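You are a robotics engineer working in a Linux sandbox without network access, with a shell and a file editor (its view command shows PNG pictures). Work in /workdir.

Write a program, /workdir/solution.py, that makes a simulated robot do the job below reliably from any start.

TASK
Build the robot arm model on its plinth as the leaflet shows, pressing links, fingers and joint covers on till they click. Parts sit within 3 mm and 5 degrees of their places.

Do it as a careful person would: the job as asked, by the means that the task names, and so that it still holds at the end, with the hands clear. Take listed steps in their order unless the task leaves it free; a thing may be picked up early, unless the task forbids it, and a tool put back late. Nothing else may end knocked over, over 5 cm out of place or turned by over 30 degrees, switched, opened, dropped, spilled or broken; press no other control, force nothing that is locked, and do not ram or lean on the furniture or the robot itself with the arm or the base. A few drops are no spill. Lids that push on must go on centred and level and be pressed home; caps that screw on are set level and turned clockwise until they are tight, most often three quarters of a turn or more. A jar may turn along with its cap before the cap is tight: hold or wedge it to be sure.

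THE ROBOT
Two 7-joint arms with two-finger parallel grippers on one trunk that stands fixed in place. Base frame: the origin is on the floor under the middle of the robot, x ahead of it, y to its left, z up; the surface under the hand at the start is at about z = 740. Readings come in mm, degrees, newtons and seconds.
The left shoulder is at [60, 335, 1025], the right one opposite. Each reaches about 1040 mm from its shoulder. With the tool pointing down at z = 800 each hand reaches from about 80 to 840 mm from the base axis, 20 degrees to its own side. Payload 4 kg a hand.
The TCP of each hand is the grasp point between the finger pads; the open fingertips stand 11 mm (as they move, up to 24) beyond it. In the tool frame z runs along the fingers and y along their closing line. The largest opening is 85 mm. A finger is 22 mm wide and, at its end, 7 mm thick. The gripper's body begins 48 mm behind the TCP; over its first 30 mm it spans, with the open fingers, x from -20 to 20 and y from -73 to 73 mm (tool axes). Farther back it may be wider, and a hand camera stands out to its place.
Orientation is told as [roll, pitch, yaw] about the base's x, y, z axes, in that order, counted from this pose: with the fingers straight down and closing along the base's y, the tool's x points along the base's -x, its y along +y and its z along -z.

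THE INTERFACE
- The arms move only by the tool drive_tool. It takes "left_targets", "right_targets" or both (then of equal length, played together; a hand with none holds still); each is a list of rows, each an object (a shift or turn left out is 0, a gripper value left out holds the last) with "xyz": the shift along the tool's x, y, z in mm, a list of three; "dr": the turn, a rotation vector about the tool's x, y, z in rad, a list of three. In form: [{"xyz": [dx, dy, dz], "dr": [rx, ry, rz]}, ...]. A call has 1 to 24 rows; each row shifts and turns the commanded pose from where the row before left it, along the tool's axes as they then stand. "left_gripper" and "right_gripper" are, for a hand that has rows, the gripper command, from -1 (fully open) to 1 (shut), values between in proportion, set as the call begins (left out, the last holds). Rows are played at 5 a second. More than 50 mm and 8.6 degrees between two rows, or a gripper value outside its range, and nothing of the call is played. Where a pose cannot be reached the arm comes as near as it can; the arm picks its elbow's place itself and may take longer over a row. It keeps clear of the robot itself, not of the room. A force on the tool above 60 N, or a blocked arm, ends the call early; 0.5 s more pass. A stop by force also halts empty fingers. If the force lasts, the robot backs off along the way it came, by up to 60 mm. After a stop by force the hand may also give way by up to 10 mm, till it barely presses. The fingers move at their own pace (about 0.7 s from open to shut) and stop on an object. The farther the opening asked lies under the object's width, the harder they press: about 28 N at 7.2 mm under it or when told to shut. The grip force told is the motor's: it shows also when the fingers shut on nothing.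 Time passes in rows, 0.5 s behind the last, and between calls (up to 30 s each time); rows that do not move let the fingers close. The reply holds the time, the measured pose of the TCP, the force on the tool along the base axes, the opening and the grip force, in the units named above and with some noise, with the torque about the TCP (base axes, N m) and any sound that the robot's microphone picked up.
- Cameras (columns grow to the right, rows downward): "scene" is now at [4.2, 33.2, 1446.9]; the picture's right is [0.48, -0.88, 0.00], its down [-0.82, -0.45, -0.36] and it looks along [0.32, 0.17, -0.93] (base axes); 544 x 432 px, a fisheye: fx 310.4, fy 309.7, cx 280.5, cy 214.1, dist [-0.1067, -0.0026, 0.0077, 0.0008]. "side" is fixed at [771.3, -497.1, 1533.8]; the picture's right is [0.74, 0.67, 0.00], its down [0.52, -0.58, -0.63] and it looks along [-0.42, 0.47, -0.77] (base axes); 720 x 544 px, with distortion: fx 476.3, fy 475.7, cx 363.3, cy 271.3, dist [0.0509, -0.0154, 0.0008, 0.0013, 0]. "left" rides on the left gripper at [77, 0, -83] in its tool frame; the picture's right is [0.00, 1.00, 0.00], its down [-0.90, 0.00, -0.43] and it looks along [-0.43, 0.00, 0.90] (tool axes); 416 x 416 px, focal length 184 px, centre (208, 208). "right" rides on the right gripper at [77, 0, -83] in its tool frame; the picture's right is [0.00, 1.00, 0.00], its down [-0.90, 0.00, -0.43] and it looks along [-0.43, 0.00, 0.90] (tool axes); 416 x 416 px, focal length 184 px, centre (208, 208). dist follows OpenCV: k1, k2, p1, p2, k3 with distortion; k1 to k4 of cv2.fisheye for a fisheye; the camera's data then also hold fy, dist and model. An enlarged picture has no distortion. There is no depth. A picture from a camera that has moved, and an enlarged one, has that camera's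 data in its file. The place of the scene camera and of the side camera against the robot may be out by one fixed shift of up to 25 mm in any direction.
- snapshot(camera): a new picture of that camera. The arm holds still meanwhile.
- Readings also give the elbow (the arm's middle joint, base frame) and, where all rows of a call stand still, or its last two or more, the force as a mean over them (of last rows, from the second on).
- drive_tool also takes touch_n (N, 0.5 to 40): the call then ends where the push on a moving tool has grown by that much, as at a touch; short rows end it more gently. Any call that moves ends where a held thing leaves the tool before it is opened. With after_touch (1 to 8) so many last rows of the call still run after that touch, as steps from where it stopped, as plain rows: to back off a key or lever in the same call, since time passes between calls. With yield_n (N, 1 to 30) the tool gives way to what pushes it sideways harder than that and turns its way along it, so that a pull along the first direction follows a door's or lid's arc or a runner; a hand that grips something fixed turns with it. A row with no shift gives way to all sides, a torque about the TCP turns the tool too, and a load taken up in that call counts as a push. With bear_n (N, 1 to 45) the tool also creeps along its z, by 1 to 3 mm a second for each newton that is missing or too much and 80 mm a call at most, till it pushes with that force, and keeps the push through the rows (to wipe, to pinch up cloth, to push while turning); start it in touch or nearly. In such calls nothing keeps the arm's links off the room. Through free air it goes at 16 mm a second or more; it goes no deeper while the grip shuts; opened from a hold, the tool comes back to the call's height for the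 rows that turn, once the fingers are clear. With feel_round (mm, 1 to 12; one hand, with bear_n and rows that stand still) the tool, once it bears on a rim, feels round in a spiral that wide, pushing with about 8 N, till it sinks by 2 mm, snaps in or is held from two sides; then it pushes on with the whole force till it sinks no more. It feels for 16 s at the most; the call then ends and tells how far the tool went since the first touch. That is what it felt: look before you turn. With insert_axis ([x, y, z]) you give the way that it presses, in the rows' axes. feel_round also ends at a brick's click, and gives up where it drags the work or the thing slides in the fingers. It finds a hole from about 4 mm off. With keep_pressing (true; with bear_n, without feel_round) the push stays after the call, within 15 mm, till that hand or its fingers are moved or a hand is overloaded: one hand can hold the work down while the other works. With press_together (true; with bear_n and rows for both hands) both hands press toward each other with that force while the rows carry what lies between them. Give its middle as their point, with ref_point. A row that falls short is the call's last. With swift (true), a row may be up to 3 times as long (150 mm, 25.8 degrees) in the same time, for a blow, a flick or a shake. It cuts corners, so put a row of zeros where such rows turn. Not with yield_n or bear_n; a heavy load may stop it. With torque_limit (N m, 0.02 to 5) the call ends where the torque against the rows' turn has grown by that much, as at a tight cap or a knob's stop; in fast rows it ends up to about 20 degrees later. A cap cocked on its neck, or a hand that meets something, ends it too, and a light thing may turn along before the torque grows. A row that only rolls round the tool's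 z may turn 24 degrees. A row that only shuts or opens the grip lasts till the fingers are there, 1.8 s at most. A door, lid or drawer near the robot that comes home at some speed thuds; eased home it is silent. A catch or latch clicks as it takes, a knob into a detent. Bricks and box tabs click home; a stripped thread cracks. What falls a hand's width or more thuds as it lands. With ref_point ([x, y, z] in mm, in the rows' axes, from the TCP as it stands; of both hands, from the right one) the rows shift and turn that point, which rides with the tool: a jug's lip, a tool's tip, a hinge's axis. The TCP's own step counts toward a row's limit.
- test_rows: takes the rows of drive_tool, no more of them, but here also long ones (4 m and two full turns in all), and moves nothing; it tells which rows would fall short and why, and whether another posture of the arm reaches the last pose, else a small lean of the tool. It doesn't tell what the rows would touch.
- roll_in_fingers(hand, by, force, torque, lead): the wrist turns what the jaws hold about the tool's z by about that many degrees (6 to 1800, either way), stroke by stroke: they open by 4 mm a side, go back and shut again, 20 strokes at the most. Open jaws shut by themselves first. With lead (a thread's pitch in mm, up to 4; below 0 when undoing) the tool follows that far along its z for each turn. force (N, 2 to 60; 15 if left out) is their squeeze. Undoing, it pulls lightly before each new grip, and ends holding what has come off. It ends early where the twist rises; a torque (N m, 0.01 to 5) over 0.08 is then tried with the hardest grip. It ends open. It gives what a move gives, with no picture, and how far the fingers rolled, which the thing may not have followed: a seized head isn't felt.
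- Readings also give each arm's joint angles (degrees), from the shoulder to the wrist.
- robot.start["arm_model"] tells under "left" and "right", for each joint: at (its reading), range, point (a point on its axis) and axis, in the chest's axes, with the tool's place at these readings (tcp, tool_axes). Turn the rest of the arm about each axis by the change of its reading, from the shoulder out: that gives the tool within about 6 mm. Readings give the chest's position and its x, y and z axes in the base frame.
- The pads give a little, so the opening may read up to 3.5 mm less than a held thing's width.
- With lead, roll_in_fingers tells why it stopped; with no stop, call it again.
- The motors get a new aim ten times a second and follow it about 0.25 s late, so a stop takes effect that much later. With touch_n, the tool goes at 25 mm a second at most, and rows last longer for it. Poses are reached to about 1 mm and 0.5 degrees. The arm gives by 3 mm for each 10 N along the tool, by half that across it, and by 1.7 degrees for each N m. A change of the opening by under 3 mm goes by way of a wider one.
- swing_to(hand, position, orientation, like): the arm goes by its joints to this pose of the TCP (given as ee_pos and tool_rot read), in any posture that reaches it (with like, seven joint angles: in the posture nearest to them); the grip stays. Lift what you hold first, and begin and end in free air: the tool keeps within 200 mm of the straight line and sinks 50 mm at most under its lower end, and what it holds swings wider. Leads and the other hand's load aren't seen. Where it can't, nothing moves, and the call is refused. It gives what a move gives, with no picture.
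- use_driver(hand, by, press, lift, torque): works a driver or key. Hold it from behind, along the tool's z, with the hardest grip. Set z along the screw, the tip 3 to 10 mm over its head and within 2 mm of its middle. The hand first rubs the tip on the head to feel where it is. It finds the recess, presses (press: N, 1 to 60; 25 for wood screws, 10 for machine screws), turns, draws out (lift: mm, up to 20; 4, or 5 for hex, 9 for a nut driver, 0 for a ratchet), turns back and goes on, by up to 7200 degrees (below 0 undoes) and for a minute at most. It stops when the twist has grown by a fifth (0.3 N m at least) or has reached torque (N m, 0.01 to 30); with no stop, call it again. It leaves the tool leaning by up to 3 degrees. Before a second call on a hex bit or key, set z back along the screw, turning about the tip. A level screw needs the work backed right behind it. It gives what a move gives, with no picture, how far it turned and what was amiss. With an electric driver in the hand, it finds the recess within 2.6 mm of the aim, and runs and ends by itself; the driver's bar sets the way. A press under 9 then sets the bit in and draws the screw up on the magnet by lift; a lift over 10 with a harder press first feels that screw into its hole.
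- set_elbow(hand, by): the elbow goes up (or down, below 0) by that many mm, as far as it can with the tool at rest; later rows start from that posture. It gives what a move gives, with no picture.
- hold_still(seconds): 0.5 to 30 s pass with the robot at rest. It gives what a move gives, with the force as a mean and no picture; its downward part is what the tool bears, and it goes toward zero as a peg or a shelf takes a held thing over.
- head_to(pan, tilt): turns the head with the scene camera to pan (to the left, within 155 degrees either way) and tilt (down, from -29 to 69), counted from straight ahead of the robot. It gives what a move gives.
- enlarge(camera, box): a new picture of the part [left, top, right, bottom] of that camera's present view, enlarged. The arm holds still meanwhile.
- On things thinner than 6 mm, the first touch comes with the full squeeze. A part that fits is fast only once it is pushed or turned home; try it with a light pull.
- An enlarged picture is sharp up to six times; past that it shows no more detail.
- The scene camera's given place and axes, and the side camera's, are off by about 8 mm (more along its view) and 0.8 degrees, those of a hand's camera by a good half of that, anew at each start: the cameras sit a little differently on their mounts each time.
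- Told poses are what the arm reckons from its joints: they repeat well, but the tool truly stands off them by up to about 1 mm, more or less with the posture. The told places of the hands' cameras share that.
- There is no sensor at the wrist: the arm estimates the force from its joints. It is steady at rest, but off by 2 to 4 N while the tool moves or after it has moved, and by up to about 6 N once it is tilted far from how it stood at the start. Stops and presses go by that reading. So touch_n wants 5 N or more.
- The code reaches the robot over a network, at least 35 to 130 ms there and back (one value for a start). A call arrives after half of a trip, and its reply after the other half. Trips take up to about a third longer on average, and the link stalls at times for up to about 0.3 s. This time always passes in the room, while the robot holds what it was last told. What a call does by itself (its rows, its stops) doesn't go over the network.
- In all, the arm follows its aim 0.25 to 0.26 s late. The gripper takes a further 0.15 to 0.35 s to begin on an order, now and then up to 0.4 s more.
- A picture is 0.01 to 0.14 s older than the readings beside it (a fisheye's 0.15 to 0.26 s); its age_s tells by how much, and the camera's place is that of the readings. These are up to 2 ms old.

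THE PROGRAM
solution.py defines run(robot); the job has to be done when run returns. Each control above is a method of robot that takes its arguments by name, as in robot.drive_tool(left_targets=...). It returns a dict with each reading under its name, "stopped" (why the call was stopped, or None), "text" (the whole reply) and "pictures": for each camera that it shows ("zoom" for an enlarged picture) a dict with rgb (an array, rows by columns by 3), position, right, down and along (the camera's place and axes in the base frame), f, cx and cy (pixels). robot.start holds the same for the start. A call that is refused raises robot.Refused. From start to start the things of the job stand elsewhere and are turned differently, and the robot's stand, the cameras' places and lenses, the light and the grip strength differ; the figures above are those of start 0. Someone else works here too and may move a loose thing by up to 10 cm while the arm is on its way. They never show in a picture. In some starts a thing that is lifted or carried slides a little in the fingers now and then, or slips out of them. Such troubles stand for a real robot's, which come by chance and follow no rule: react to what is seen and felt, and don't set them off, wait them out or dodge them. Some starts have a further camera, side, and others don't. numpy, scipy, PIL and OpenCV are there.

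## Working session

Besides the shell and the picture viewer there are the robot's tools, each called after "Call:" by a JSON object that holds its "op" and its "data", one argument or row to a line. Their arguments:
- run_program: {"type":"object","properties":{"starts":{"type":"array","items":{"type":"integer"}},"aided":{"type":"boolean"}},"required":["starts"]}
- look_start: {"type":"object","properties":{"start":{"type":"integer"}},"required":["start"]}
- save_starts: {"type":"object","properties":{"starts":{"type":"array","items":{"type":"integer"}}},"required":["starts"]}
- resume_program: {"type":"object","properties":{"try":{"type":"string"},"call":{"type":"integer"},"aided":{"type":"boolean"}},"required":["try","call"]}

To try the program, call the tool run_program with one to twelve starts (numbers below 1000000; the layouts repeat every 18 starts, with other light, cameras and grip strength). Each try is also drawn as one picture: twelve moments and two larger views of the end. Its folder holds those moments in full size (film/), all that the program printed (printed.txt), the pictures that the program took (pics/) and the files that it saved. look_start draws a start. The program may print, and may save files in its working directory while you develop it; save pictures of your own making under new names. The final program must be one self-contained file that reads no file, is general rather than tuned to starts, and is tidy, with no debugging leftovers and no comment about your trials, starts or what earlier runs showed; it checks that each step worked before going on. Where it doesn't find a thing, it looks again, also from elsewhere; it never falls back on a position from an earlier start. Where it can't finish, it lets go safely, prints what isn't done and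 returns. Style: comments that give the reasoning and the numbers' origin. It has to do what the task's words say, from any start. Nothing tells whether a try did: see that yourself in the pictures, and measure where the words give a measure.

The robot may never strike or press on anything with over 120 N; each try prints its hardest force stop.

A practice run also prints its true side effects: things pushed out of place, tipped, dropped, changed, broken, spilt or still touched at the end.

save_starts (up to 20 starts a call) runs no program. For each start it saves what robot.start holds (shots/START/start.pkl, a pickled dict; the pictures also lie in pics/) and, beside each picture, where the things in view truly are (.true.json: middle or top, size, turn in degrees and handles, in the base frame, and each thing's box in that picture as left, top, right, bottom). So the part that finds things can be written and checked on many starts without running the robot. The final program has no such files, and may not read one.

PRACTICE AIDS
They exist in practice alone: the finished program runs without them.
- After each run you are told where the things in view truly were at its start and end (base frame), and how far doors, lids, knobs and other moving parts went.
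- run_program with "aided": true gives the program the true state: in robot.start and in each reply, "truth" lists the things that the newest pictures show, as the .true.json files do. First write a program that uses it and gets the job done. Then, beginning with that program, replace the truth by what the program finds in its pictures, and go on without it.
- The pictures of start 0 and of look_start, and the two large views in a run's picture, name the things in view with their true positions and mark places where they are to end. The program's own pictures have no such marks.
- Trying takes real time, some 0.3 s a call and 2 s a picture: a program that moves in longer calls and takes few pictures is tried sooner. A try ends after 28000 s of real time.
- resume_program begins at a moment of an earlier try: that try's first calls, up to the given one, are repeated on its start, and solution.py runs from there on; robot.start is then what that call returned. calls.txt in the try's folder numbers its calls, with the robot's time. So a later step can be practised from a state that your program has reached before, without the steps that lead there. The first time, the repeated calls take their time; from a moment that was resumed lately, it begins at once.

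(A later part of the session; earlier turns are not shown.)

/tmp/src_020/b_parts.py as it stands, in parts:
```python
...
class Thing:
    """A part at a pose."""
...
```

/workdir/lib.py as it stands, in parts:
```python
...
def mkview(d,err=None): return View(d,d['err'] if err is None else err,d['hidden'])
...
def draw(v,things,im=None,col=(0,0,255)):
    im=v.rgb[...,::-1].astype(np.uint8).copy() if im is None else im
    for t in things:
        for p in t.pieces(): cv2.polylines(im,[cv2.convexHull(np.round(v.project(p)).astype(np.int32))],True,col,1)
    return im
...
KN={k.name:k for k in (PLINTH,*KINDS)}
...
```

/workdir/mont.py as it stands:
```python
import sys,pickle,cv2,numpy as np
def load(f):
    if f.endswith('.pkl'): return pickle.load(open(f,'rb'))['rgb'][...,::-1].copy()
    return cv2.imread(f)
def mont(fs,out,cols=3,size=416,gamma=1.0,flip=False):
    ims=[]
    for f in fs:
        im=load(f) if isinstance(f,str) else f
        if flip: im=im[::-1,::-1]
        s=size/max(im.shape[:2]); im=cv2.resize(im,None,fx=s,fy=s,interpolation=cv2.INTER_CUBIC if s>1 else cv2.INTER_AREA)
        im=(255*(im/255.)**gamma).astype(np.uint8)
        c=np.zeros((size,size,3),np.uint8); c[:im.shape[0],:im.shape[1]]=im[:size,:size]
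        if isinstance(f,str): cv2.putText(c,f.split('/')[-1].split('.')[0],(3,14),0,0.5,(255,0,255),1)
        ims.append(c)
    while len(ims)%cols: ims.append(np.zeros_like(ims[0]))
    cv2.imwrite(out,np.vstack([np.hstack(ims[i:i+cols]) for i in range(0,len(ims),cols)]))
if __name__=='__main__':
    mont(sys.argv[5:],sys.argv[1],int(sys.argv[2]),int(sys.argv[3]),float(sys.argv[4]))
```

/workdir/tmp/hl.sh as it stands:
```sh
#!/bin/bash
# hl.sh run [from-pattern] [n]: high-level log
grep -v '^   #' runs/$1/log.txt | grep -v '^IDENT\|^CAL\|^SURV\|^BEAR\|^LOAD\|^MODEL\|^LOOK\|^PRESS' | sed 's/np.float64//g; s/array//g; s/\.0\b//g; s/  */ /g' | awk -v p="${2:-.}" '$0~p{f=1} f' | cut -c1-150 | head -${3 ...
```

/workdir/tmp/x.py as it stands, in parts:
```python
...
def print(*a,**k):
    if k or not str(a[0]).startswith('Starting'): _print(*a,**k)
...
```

View /workdir/tmp/a.png

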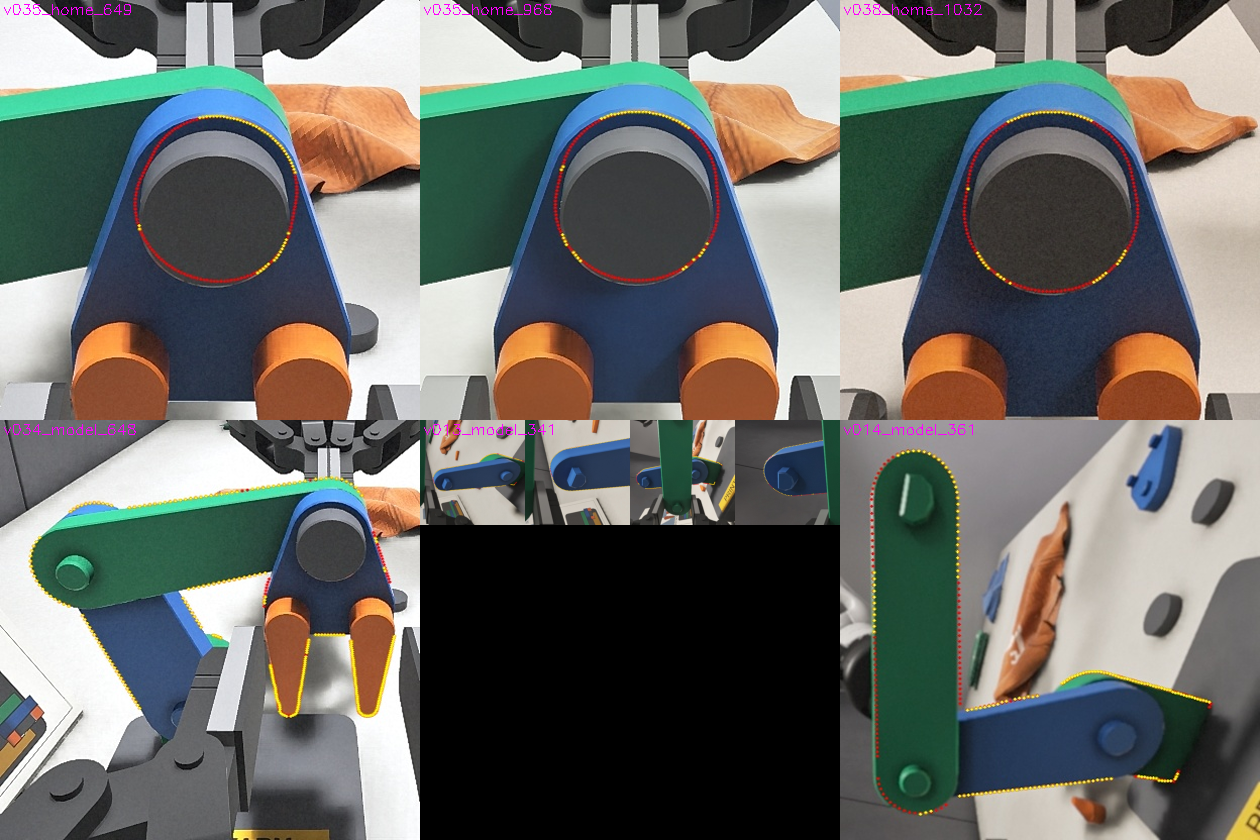

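```bash
cd /workdir && tmp/hl.sh 021_start3 'HOME small' 400 | grep -v '^STRAYS\|None \[\]' | head -14; python - <<'EOF'
from lib import *
for s in (3,11,13,14,16,17):
    fs=sorted(glob.glob(f'runs/021_start{s}/ex*.pkl'),key=lambda f:int(f.split('ex')[-1][:-4])); r=pickle.load(open(fs[0],'rb'))['room']; o=r['outline']
    print(s,o.min(0),o.max(0),[round(cv2.pointPolygonTest(o,(300.,float(y)),True)) for y in (-300,0,300)])
EOF
```

```text
HOME small cover 0.43 12.3 1.8
TROUBLE 6 the small cover is not in its place
EXAMINE [464.79 -60.93 777.7 ] 4 ('small cover', 91, ([501.71, -58.29, 780.17]), 'low', (27.4), 'TRUTH d [ 54.7 -67.3 -149.8] yaw 5 tilt 92') 
CARRY small cover left Grip w 26 lean 55 11 tilt 91 25 [501.71 -58.29 780.17] -> [ 367.03 -126.92 749.88]
TROUBLE 6 left arm: stopped (left hand): the held thing left the tool; the commanded pose is now the measured one
EXAMINE [374.42 -79.49 751.7 ] 4 None [('small joint cover', [307, -71, 750], 167)]
EXAMINE [349.9 -41.17 751.7 ] 4 None [('small joint cover', [307, -71, 750], 167)]
EXAMINE [308.53 -15.72 751.7 ] 4 None [('small joint cover', [307, -71, 750], 167)]
EXAMINE [357.47 -6.23 751.7 ] 4 None [('small joint cover', [307, -71, 750], 167)]
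TROUBLE 6 no free way for the right arm
EXAMINE [374.8 -79.59 751.7 ] 4 None [('small joint cover', [307, -71, 750], 167)]
EXAMINE [349.92 -41.64 751.7 ] 4 None [('small joint cover', [307, -71, 750], 167)]
EXAMINE [308.69 -15.96 751.7 ] 4 None [('small joint cover', [307, -71, 750], 167)]
EXAMINE [355.93 -6.27 751.7 ] 4 None [('small joint cover', [307, -71, 750], 167)]
3 [ 254.83 -687.79] [1076.33  360.63] [44, 45, 45]
11 [ 202.44 -721.05] [1093.43  457.16] [97, 96, 95]
13 [ 247.16 -694.26] [1075.98  359.32] [49, 46, 43]
14 [ 251.8  -717.84] [1090.15  308.29] [46, 47, 6]
16 [ 247.13 -692.93] [1064.44  422.04] [51, 52, 53]
17 [ 200.04 -679.67] [1065.16  407.7 ] [98, 96, 93]
```

View /workdir/runs/021_start3/film.png

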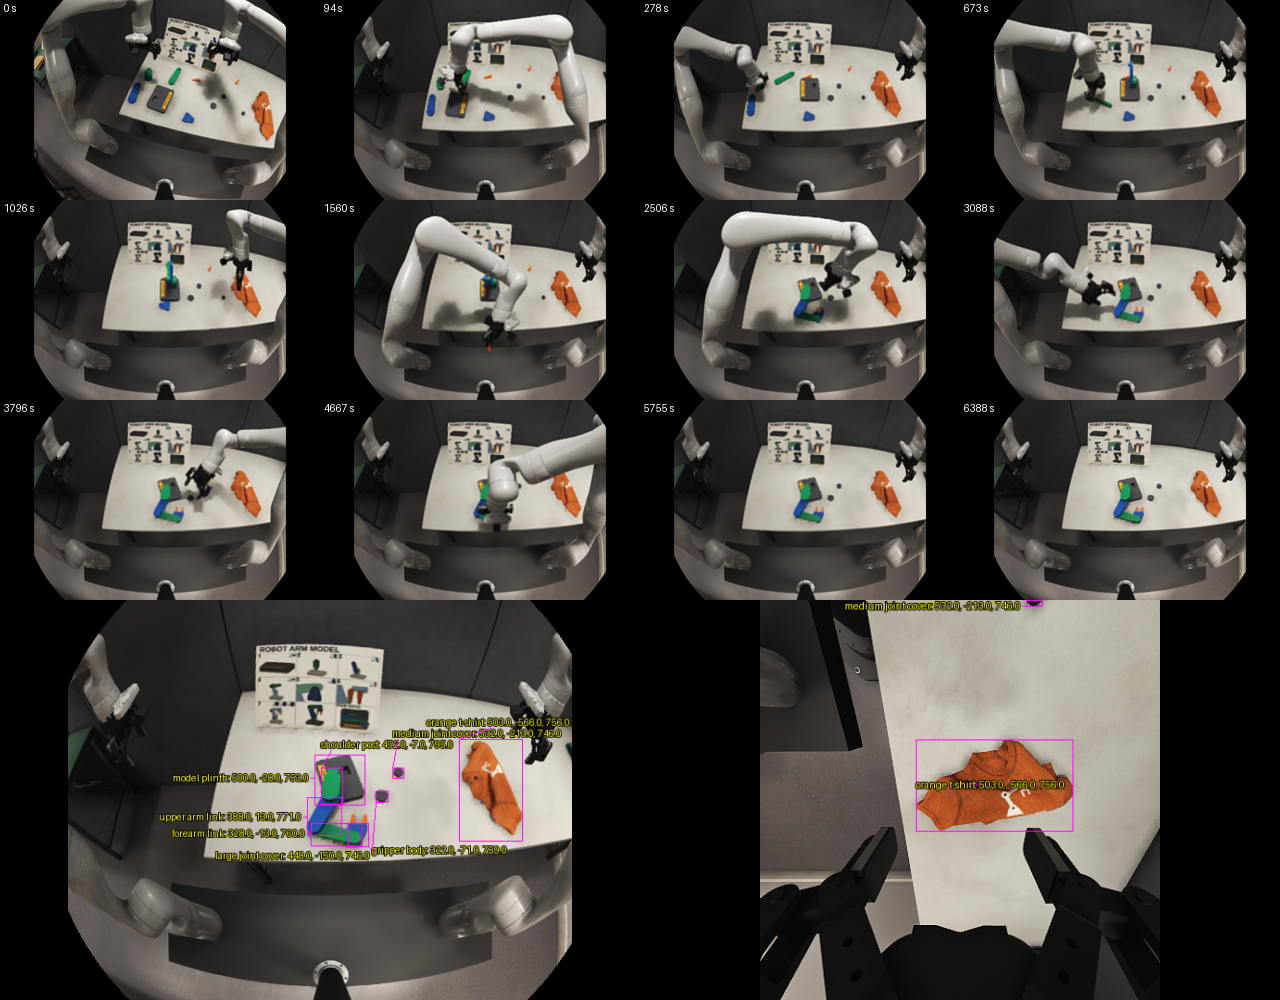

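```bash
cd /workdir && grep -h -B1 "^EXAMINE.*77[78].* ('small cover" runs/021*/log.txt | grep IDENT | cut -c1-120 | head; grep -h '^CAL' runs/021_start13/log.txt | cut -c1-200; python - <<'EOF'
from lib import *
d=pickle.load(open('runs/019_start6/ex7.pkl','rb')); print(d['kind'],d['truth'])
ims=[(255*(mkview(v).rgb/255)**.6).astype(np.uint8)[...,::-1] for v in d['views']]
rows=[np.hstack([cv2.resize(i,(300,300)) for i in ims])]
for f in sorted(glob.glob('runs/021_start1[47]/ex*.pkl')):
    e=pickle.load(open(f,'rb'))
    if e['found'] and 'cover' in e['found'][0] and e['spot'][2]>770 and len(rows)<3:
        t=Thing(KN[e['found'][0]],e['found'][1]); print(f)
        ims=[draw(v,[t],(255*(v.rgb/255)**.6).astype(np.uint8)[...,::-1].copy()) for v in map(mkview,e['views'])]
        ims+=[ims[0]*0]*(4-len(ims)); rows.append(np.hstack([cv2.resize(i,(300,300)) for i in ims]))
cv2.imwrite('tmp/a.png',np.vstack(rows))
EOF
```

```text
IDENT [(0.52, 'small', 98), (0.5, 'small', 82), (0.24, 'small', 93), (0.21, 'small', 87), (0.14, 'small', 66)]
IDENT [(0.85, 'small', 90), (0.75, 'small', 90), (0.65, 'small', 87), (0.64, 'small', 62), (0.58, 'small', 93)]
IDENT [(0.47, 'small', 137), (0.4, 'small', 143), (0.37, 'small', 143), (0.37, 'small', 143), (0.36, 'small', 37)]
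IDENT [(0.46, 'small', 43), (0.39, 'small', 137), (0.37, 'small', 143), (0.35, 'small', 37), (0.33, 'small', 143)]
IDENT [(0.4, 'small', 143), (0.35, 'small', 37), (0.35, 'small', 143), (0.33, 'small', 37), (0.29, 'small', 126)]
IDENT [(0.45, 'small', 91), (0.38, 'small', 89), (0.25, 'small', 54), (0.24, 'small', 54), (0.23, 'small', 102)]
CAL right 8 [-1.08 -3.15  3.01] [ 0.37  0.24 -0.45] level 740.68 miss [0.09 0.22] own [0.33 0.23 0.28 0.16 0.25 0.2 ] TRUTH d [-0.4 -0.1  0.7] yaw -98.0 tilt 0 -98.4
CAL left 7 [ 7.12 -5.48  2.89] [ 0.37 -0.15 -0.27] level 740.32 miss [0.2  0.45] own [0.68 0.69 0.36 0.55 0.51 0.45] TRUTH d [0.5 0.4 0.3] yaw -98.0 tilt 0 -98.3
medium cover {'name': 'medium joint cover', 'centre': [522.0, 95.0, 772.0], 'size': [32.0, 32.0, 11.0], 'yaw': 110.0, 'tilt': 0, 'foot_top_z': [766.0, 777.0]}Traceback (most recent call last):
  File "<stdin>", line 4, in <module>
    return _nx.concatenate(arrs, 1, dtype=dtype, casting=casting)
           ~~~~~~~~~~~~~~~^^^^^^^^^^^^^^^^^^^^^^^^^^^^^^^^^^^^^^^
ValueError: need at least one array to concatenate
```

View /workdir/tmp/a.png

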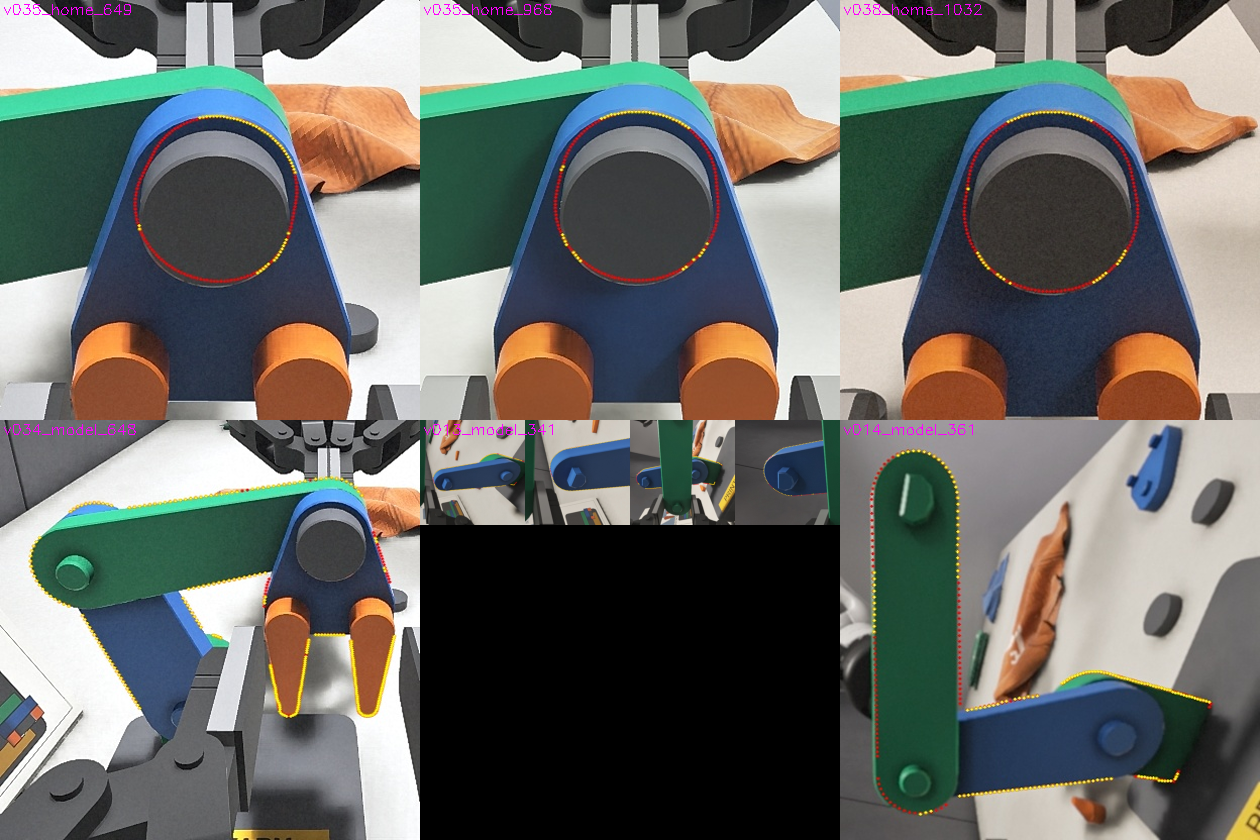

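```bash
cd /workdir; ls; wc -l src/*.py; cat mk.sh; ls tmp | head -80; ls runs | tail -20
```

```text
devlib.py
lib.py
mk.sh
mont.py
pics
rect.py
replay.py
runs
shots
solution.py
src
start0
tmp
    84 src/a_head.py
   286 src/b_parts.py
   178 src/c_vision.py
    74 src/d_kin.py
    60 src/dbg.py
   122 src/e_arm.py
   222 src/f_room.py
   210 src/g_find.py
   132 src/g_gfallen.py
   305 src/h_look.py
   162 src/i_move.py
   363 src/j_build.py
  2198 total
#!/bin/bash
# mk.sh test.py : dev solution = src + logging + test main
cat src/[a-y]_*.py src/dbg.py $1 > solution.py
a.png
b.png
ba.pkl
ba.py
drop.py
e1.py
ed.py
fits.pkl
gaps.py
hl.sh
m.png
r2.py
scatter.py
scene0.png
scene1.png
slips.py
t.py
vis.py
x.py
x2.py
y.py
018_start0
018_start1
018_start10
018_start3
018_start4
018_start7
018_start8
018_start9
019_start2
019_start6
019_start8
020_start12
020_start15
020_start2
021_start11
021_start13
021_start14
021_start16
021_start17
021_start3
```

```bash
cd /workdir; cat src/a_head.py src/b_parts.py
```

```text
import collections
import contextlib
import itertools

import cv2
import numpy as np
from scipy.cluster.hierarchy import fcluster, linkage
from scipy.spatial import ConvexHull, cKDTree
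from scipy.spatial.transform import Rotation

X, Y, Z = np.eye(3)
TOOL_DOWN = np.diag([-1.0, 1.0, -1.0])      # the tool's axes at roll = pitch = yaw = 0


class Trouble(Exception):
    """A step did not work; the caller looks again and tries anew."""


# --------------------------------------------------------------------------------------
# Poses: 4 x 4 matrices in mm
# --------------------------------------------------------------------------------------

def pose(R=np.eye(3), p=(0, 0, 0)):
    T = np.eye(4)
    T[:3, :3], T[:3, 3] = R, p
    return T


def shift(*p):
    return pose(p=np.ravel(p))


def turn(axis, degrees):
    return pose(cv2.Rodrigues(np.asarray(axis, float) * np.radians(degrees))[0])


def inv(T):
    return pose(T[:3, :3].T, -T[:3, :3].T @ T[:3, 3])


def apply(T, points):
    return np.asarray(points, float) @ T[:3, :3].T + T[:3, 3]


def rotvec(T):
    return Rotation.from_matrix(T[:3, :3]).as_rotvec()


def from_six(d):
    """The pose made of a shift (mm) and a rotation vector (rad)."""
    return pose(cv2.Rodrigues(np.array(d[3:], float))[0], d[:3])


def to_six(T):
    return np.r_[T[:3, 3], rotvec(T)]


def apart(A, B):
    """Distance (mm) and angle (degrees) between two poses."""
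    d = to_six(inv(A) @ B)
    return np.linalg.norm(d[:3]), np.degrees(np.linalg.norm(d[3:]))


def unit(v):
    return v / np.linalg.norm(v, axis=-1, keepdims=True)


def slant(v):
    """A unit vector's angle from straight up, in degrees."""
    return np.degrees(np.arccos(np.clip(v[2], -1, 1)))


def heading(T):
    return np.degrees(np.arctan2(T[1, 0], T[0, 0]))


def levelled(T, z):
    """The same place and heading, flat at that height."""
    return shift(T[0, 3], T[1, 3], z) @ turn(Z, heading(T))


def tool_pose(position, rpy):
    return pose(Rotation.from_euler("xyz", rpy, degrees=True).as_matrix() @ TOOL_DOWN, position)


# --------------------------------------------------------------------------------------
# The kit
#
# Sizes are those of the parts, measured in enlarged pictures. A part's frame has its origin
# in the mouth of its socket, x to the model's right, y up in the finished model and z out of
# its face, so a part that lies pegs up has z up and its origin on the table.
# --------------------------------------------------------------------------------------

def circle(x, y, radius, n=48):
    a = np.arange(n) * 2 * np.pi / n
    return np.c_[x + radius * np.cos(a), y + radius * np.sin(a)]


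def hull(*points):
    points = np.vstack(points)
    return points[cv2.convexHull(points.astype(np.float32), returnPoints=False)[:, 0]]


def prism(outline, z0, z1, chamfer=0.0):
    """The corners of a convex prism with chamfered ends."""
    along = unit(np.roll(outline, -1, 0) - outline)
    inward = np.c_[-along[:, 1], along[:, 0]]
    before = np.roll(inward, 1, 0)
    end = outline + chamfer * (inward + before) / (1 + np.sum(inward * before, 1))[:, None]
    rings = ((end, z0), (outline, z0 + chamfer), (outline, z1 - chamfer), (end, z1))
    return np.vstack([np.c_[ring, np.full(len(ring), z)] for ring, z in rings])


def box(x, y, z):
    return np.array(list(itertools.product(x, y, z)), float)


def surface(piece, gap=5.0):
    """Points at most about gap mm apart over a piece, taken as a prism along z."""
    outline = hull(piece[:, :2]).astype(np.float32)
    low, high = piece.min(0), piece.max(0)
    x, y, z = (np.linspace(a, b, int((b - a) / gap) + 2) for a, b in zip(low, high))
    flat = [p for p in itertools.product(x, y) if cv2.pointPolygonTest(outline, p, False) >= 0]
    for a, b in zip(outline, np.roll(outline, -1, 0)):
        flat += list(np.linspace(a, b, int(np.linalg.norm(b - a) / gap) + 1, endpoint=False))
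    return np.array([(*p, h) for p in flat for h in z[[0, -1]]])


class Kind:
    """A part's colour and shape: convex pieces, the plate first; pegs are (x, y, radius, length)."""

    def __init__(self, name, colour, outline, thick, pegs=(), more=(), foot=0.0):
        self.name, self.colour, self.thick, self.pegs = name, colour, thick, pegs
        self.solid = [prism(outline, foot, thick, min(0.7, thick - foot)), *more]
        self.pieces = self.solid + [prism(circle(x, y, r, 16), thick, thick + length)
                                    for x, y, r, length in pegs]
        self.corners = np.vstack(self.pieces)
        self.points = np.vstack([surface(piece) for piece in self.pieces])
        self.middle = np.r_[(self.corners.min(0) + self.corners.max(0))[:2] / 2, (foot + thick) / 2]
        self.radius = np.linalg.norm((self.corners - self.middle)[:, :2], axis=1).max()

    def peg_length(self, at):
        return next(length for x, y, _, length in self.pegs if (x, y) == at)


def rounded(xs, ys, radius):
    return hull(*(circle(x, y, radius) for x in xs for y in ys))


ELBOW = (-35, 92)                       # from the shoulder, on the upper arm
WRIST = (108, 22)                       # from the elbow, on the forearm
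KNUCKLES = ((-17, -35), (17, -35))      # from the wrist, on the gripper body
HOLE = (-18, 26)                        # the middle of the plinth's hole; its label is at -y
TENON = np.vstack([box((-16, 16), (-70.8, -52), (0,)), box((-12, 12), (-70.8, -52), (20,)),
                   box((-14.6, 14.6), (-72,), (1.2,)), box((-11, 11), (-72,), (18.8,))])

PLINTH = Kind("plinth", "grey", rounded((-63, 63), (-44, 44), 12), 26)
LABEL = Kind("plinth's label", "yellow", hull(box((-56, 56), (-50, -32), (0,))[:, :2]), 26, foot=26)
POST = Kind("shoulder post", "green", hull(circle(0, 0, 25.9), [(-23, -52), (23, -52)]), 20,
            [(0, 0, 10, 11)], [TENON])
UPPER = Kind("upper arm", "blue", hull(circle(0, 0, 23.9), circle(*ELBOW, 19.9)), 16,
             [(*ELBOW, 8.5, 10), (0, 0, 7.5, 7)])
FORE = Kind("forearm", "green", hull(circle(0, 0, 19.9), circle(*WRIST, 15.9)), 14,
            [(*WRIST, 7, 9), (0, 0, 7, 7)])
BODY = Kind("gripper body", "blue", hull(circle(0, 0, 15.95), rounded((-23, 23), (-41, -29), 4)), 14,
            [(*KNUCKLES[0], 4.8, 8), (*KNUCKLES[1], 4.8, 8), (0, 0, 6, 7)])
FINGER = Kind("finger", "orange", hull(circle(0, 0, 9), circle(0, -40, 4)), 12)
LARGE, MEDIUM, SMALL = (Kind(f"{size} cover", "grey", hull(circle(0, 0, radius)), 11)
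                        for size, radius in (("large", 19), ("medium", 16), ("small", 13)))
COVERS = (LARGE, MEDIUM, SMALL)
KINDS = (POST, UPPER, FORE, BODY, FINGER, *COVERS)


class Thing:
    """A part at a pose."""

    def __init__(self, kind, T=np.eye(4)):
        self.kind, self.T = kind, T

    def middle(self):
        return apply(self.T, self.kind.middle)

    def corners(self):
        return apply(self.T, self.kind.corners)

    def pieces(self):
        return [apply(self.T, piece) for piece in self.kind.pieces]

    def points(self):
        return apply(self.T, self.kind.points)

    def tilt(self):
        """0 degrees when its face is up, 90 on its edge, 180 face down."""
        return slant(self.T[:3, 2])


# --------------------------------------------------------------------------------------
# The hand, and ways to hold the parts
# --------------------------------------------------------------------------------------

def tip_length(opening):
    """How far the fingertips stand beyond the TCP (11 mm open, 24 mm shut; their link swings)."""
    return float(np.interp(opening, [0, 20, 40, 60, 85], [24, 24, 22.6, 19.1, 11.2]))


def finger_boxes(opening):
    """Boxes (x, y and z ranges in the tool frame) round the pads, then round the links behind them."""
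    tip, half = tip_length(opening), opening / 2
    one = np.array([((-11, 11), (half, half + 7.5), (tip - 38, tip)),
                    ((-11, 11), (half + 7, half + 15), (tip - 50, tip - 14)),
                    ((-20, 20), (half - 4, half + 15), (-48, tip - 38)),
                    ((-14, 14), (half + 15, half + 33), (-48, tip - 44)),
                    ((-20, 20), (0, 73), (-78, -48))])
    other = one.copy()
    other[:, 1] = -one[:, 1, ::-1]
    return np.stack([one, other], 1).reshape(-1, 3, 2)


# The rest of the hand, as seen in pictures: the gripper's housing, the camera, the wrist's visor.
HAND = np.array([((-62, 40), (-45, 45), (-145, -70)),
                 ((0, 93), (-16, 16), (-110, -68)),
                 ((0, 88), (-47, 47), (-195, -145))], float)
LIMBS = np.array([46, 52, 55])      # radii of the wrist, the forearm and the upper arm
STEEPEST = 60                       # degrees from upright; beyond that the hand meets the table


def from_hand(points, opening):
    """How far each point (tool frame) is from the hand."""
    boxes = np.vstack([finger_boxes(opening), HAND])
    outside = np.abs(points[:, None] - boxes.mean(2)) - np.ptp(boxes, axis=2) / 2
    return np.linalg.norm(np.maximum(outside, 0), axis=2).min(1)


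def undersides(T, opening):
    """The height of the lowest corner of each of the hand's boxes, the two pads first."""
    return T[2, 3] + (np.vstack([finger_boxes(opening), HAND]) * T[2, :3, None]).min(2).sum(1)


def across(kind, at, side):
    """A frame in the middle between two pads that close on the part's sides, and their distance."""
    frame = shift(*at, 0) @ turn(Z, side)
    x, y, _ = apply(inv(frame), kind.points).T
    y = y[np.abs(x) <= 11]          # a pad is 22 mm wide
    return frame @ shift(0, (y.max() + y.min()) / 2, 0), np.ptp(y)


class Grip:
    """The tool's pose G in a part's frame, the part's width there, and the opening to come with."""

    def __init__(self, G, width, play=16.0, rank=0):
        self.G, self.width, self.opening = G, width, min(width + play, 85)
        self.rank = rank        # the lower, the safer

    def back(self, T):
        """The way the open hand comes from and leaves by, with the part at T."""
        return -(T @ self.G)[:3, 2]


class Hold(Grip):
    """A grip on a part that lies face up: where, with the camera toward which side, leaning how far.

    The lean is about the closing line, toward the camera, so the pads stay flat on the part's
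    sides. The fingertips end lift mm over the part's back: they touch neither the table nor,
    later, the part that it is pressed on.
    """

    def __init__(self, kind, at, side, lean=0, width=None, lift=2.0, **rest):
        frame, width = (shift(*at, 0) @ turn(Z, side), width) if width else across(kind, at, side)
        self.side, self.lean = side, lean
        low_corner = 11 * np.sin(np.radians(abs(lean)))
        super().__init__(frame @ shift(-lean / 6, 0, lift + low_corner) @ turn(Y, lean) @ turn(X, 180)
                         @ shift(0, 0, -tip_length(width - 2)), width, **rest)

    def back(self, T):
        return Z


def direction(v):
    return np.degrees(np.arctan2(v[1], v[0]))


# For building, a part is held at its socket, so that the push goes straight through the grip.
# The three low joints get a lean, which lifts the level arm clear of what lies on the table.
BUILD = {POST: ((0, -2), 90, 15), UPPER: ((-1, 3), direction(ELBOW), 15),
         FORE: ((4, 1), direction(WRIST), 0), BODY: ((0, -14.5), 180, 0), FINGER: ((0, -3), 90, 0),
         LARGE: ((0, 0), 90, 8), MEDIUM: ((0, 0), 90, 0), SMALL: ((0, 0), 90, 0)}


# For carrying, it is held near its middle where there is room.
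CARRY = {POST: [((0, -8), 90)],
         UPPER: [(np.multiply(ELBOW, share), direction(ELBOW)) for share in (0.45, 0.1, 0.9)],
         FORE: [(np.multiply(WRIST, share), direction(WRIST)) for share in (0.45, 0.1, 0.9)],
         BODY: [((0, -14.5), 0), ((0, -35), 90)],
         FINGER: [((0, -8), 90), ((0, -17), 0), ((0, -8), 60), ((0, -8), 120)],
         **{kind: [((0, 0), side) for side in range(0, 180, 30)] for kind in COVERS}}


def carrying_holds(kind):
    """The holds for moving a part about the table, the upright ones first."""
    if kind is PLINTH:      # too wide for the jaws, but the wall between its hole and its back is not
        return [Hold(kind, (HOLE[0], 46), side, lean, width=20, lift=12, play=6)
                for lean in (0, -12) for side in (0, 180)]
    holds = [Hold(kind, at, side + back, lean, rank=rank * (kind not in COVERS))
             for lean in (0, -20, 20, -35, -48) for rank, (at, side) in enumerate(CARRY[kind]) for back in (0, 180)]
    # A part with no room beside it is taken by a peg, the pads in line with its weight.
    return holds + [Hold(kind, (x, y), direction(kind.middle - (x, y, 0)) + side, width=2 * radius,
                         lift=kind.thick + 1, play=10)
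                    for x, y, radius, _ in kind.pegs[:1] for side in (90, 270)]


def pinches(thing):
    """Grips on a part however it lies: on its sides or on face and back, from wherever is open."""
    kind, floor, found = thing.kind, thing.corners()[:, 2].min(), []
    lines = [(frame @ shift(0, 0, kind.thick / 2), width)
             for frame, width in (across(kind, *grip) for grip in CARRY[kind])]
    lines.append((shift(kind.middle) @ turn(X, 90), kind.thick))
    for rank, (frame, width) in enumerate(lines):
        tip = tip_length(width - 2)
        for angle, back in itertools.product(range(0, 360, 6), (0, 180)):
            T = thing.T @ frame @ turn(Y, angle) @ turn(Z, back)
            if slant(-T[:3, 2]) > STEEPEST or slant(T[:3, 1] * np.sign(T[2, 1])) < 55:
                continue
            depth = 9
            if rank == len(lines) - 1:      # face and back: only 17 mm in from the edge, to let it lean far
                x, _, z = apply(inv(T), thing.points()).T
                depth = min(depth, 17 + z[np.abs(x) < 6].min())
            T = T @ shift(0, 0, depth - tip)
            up = unit(Z - T[:3, 1] * T[2, 1])       # along the pads
            rise = max(floor + 3 - undersides(T, width + 16)[:2].min(), 0) / up[2]
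            grip = Grip(inv(thing.T) @ shift(up * rise) @ T, width, rank=rank * (kind not in COVERS))
            if rise < 12.5 and from_hand(apply(inv(grip.G), kind.points), grip.opening).min() > 3:
                found.append(grip)
    return found


def tipped(kind, grip, degrees):
    """The pose of a face-up part after it is tipped up by so much, toward an upright hand."""
    toward = unit(-grip.G[:3, 2] * (1, 1, 0) + 1e-6 * X)
    far_edge = shift(toward * (kind.corners @ toward).min())
    T = far_edge @ turn(np.cross(toward, Z), degrees) @ inv(far_edge)
    return shift(0, 0, -apply(T, kind.corners)[:, 2].min()) @ T


class Step:
    """A step of the leaflet: a part, its seat in the plinth's frame, and the step that bears it."""

    def __init__(self, kind, host=None, at=(0, 0), name=None):
        self.kind, self.host, self.name = kind, host, name or kind.name
        self.hold = Hold(kind, *BUILD[kind])
        if host is None:    # upright in the hole, its shoulders on the plinth, its peg to the label
            self.seat = shift(HOLE[0], HOLE[1] + POST.thick / 2, PLINTH.thick + 52) @ turn(X, 90)
        else:
            self.seat = host.seat @ shift(*at, host.kind.thick)
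        self.way = -Z if host is None else Y        # the way it goes in, in the plinth's frame
        self.depth = 20 if host is None else host.kind.peg_length(at)
        # The rearmost part on the joint's axis is the one to brace.
        self.backing = host.host if host and host.host and at == (0, 0) else host


def leaflet():
    post = Step(POST)
    upper = Step(UPPER, post)
    fore = Step(FORE, upper, ELBOW)
    body = Step(BODY, fore, WRIST)
    fingers = [Step(FINGER, body, at, f"{which} finger") for at, which in zip(KNUCKLES, ("inner", "outer"))]
    return [post, upper, fore, body, *fingers, Step(SMALL, body), Step(MEDIUM, fore), Step(LARGE, upper)]


STEPS = leaflet()
```

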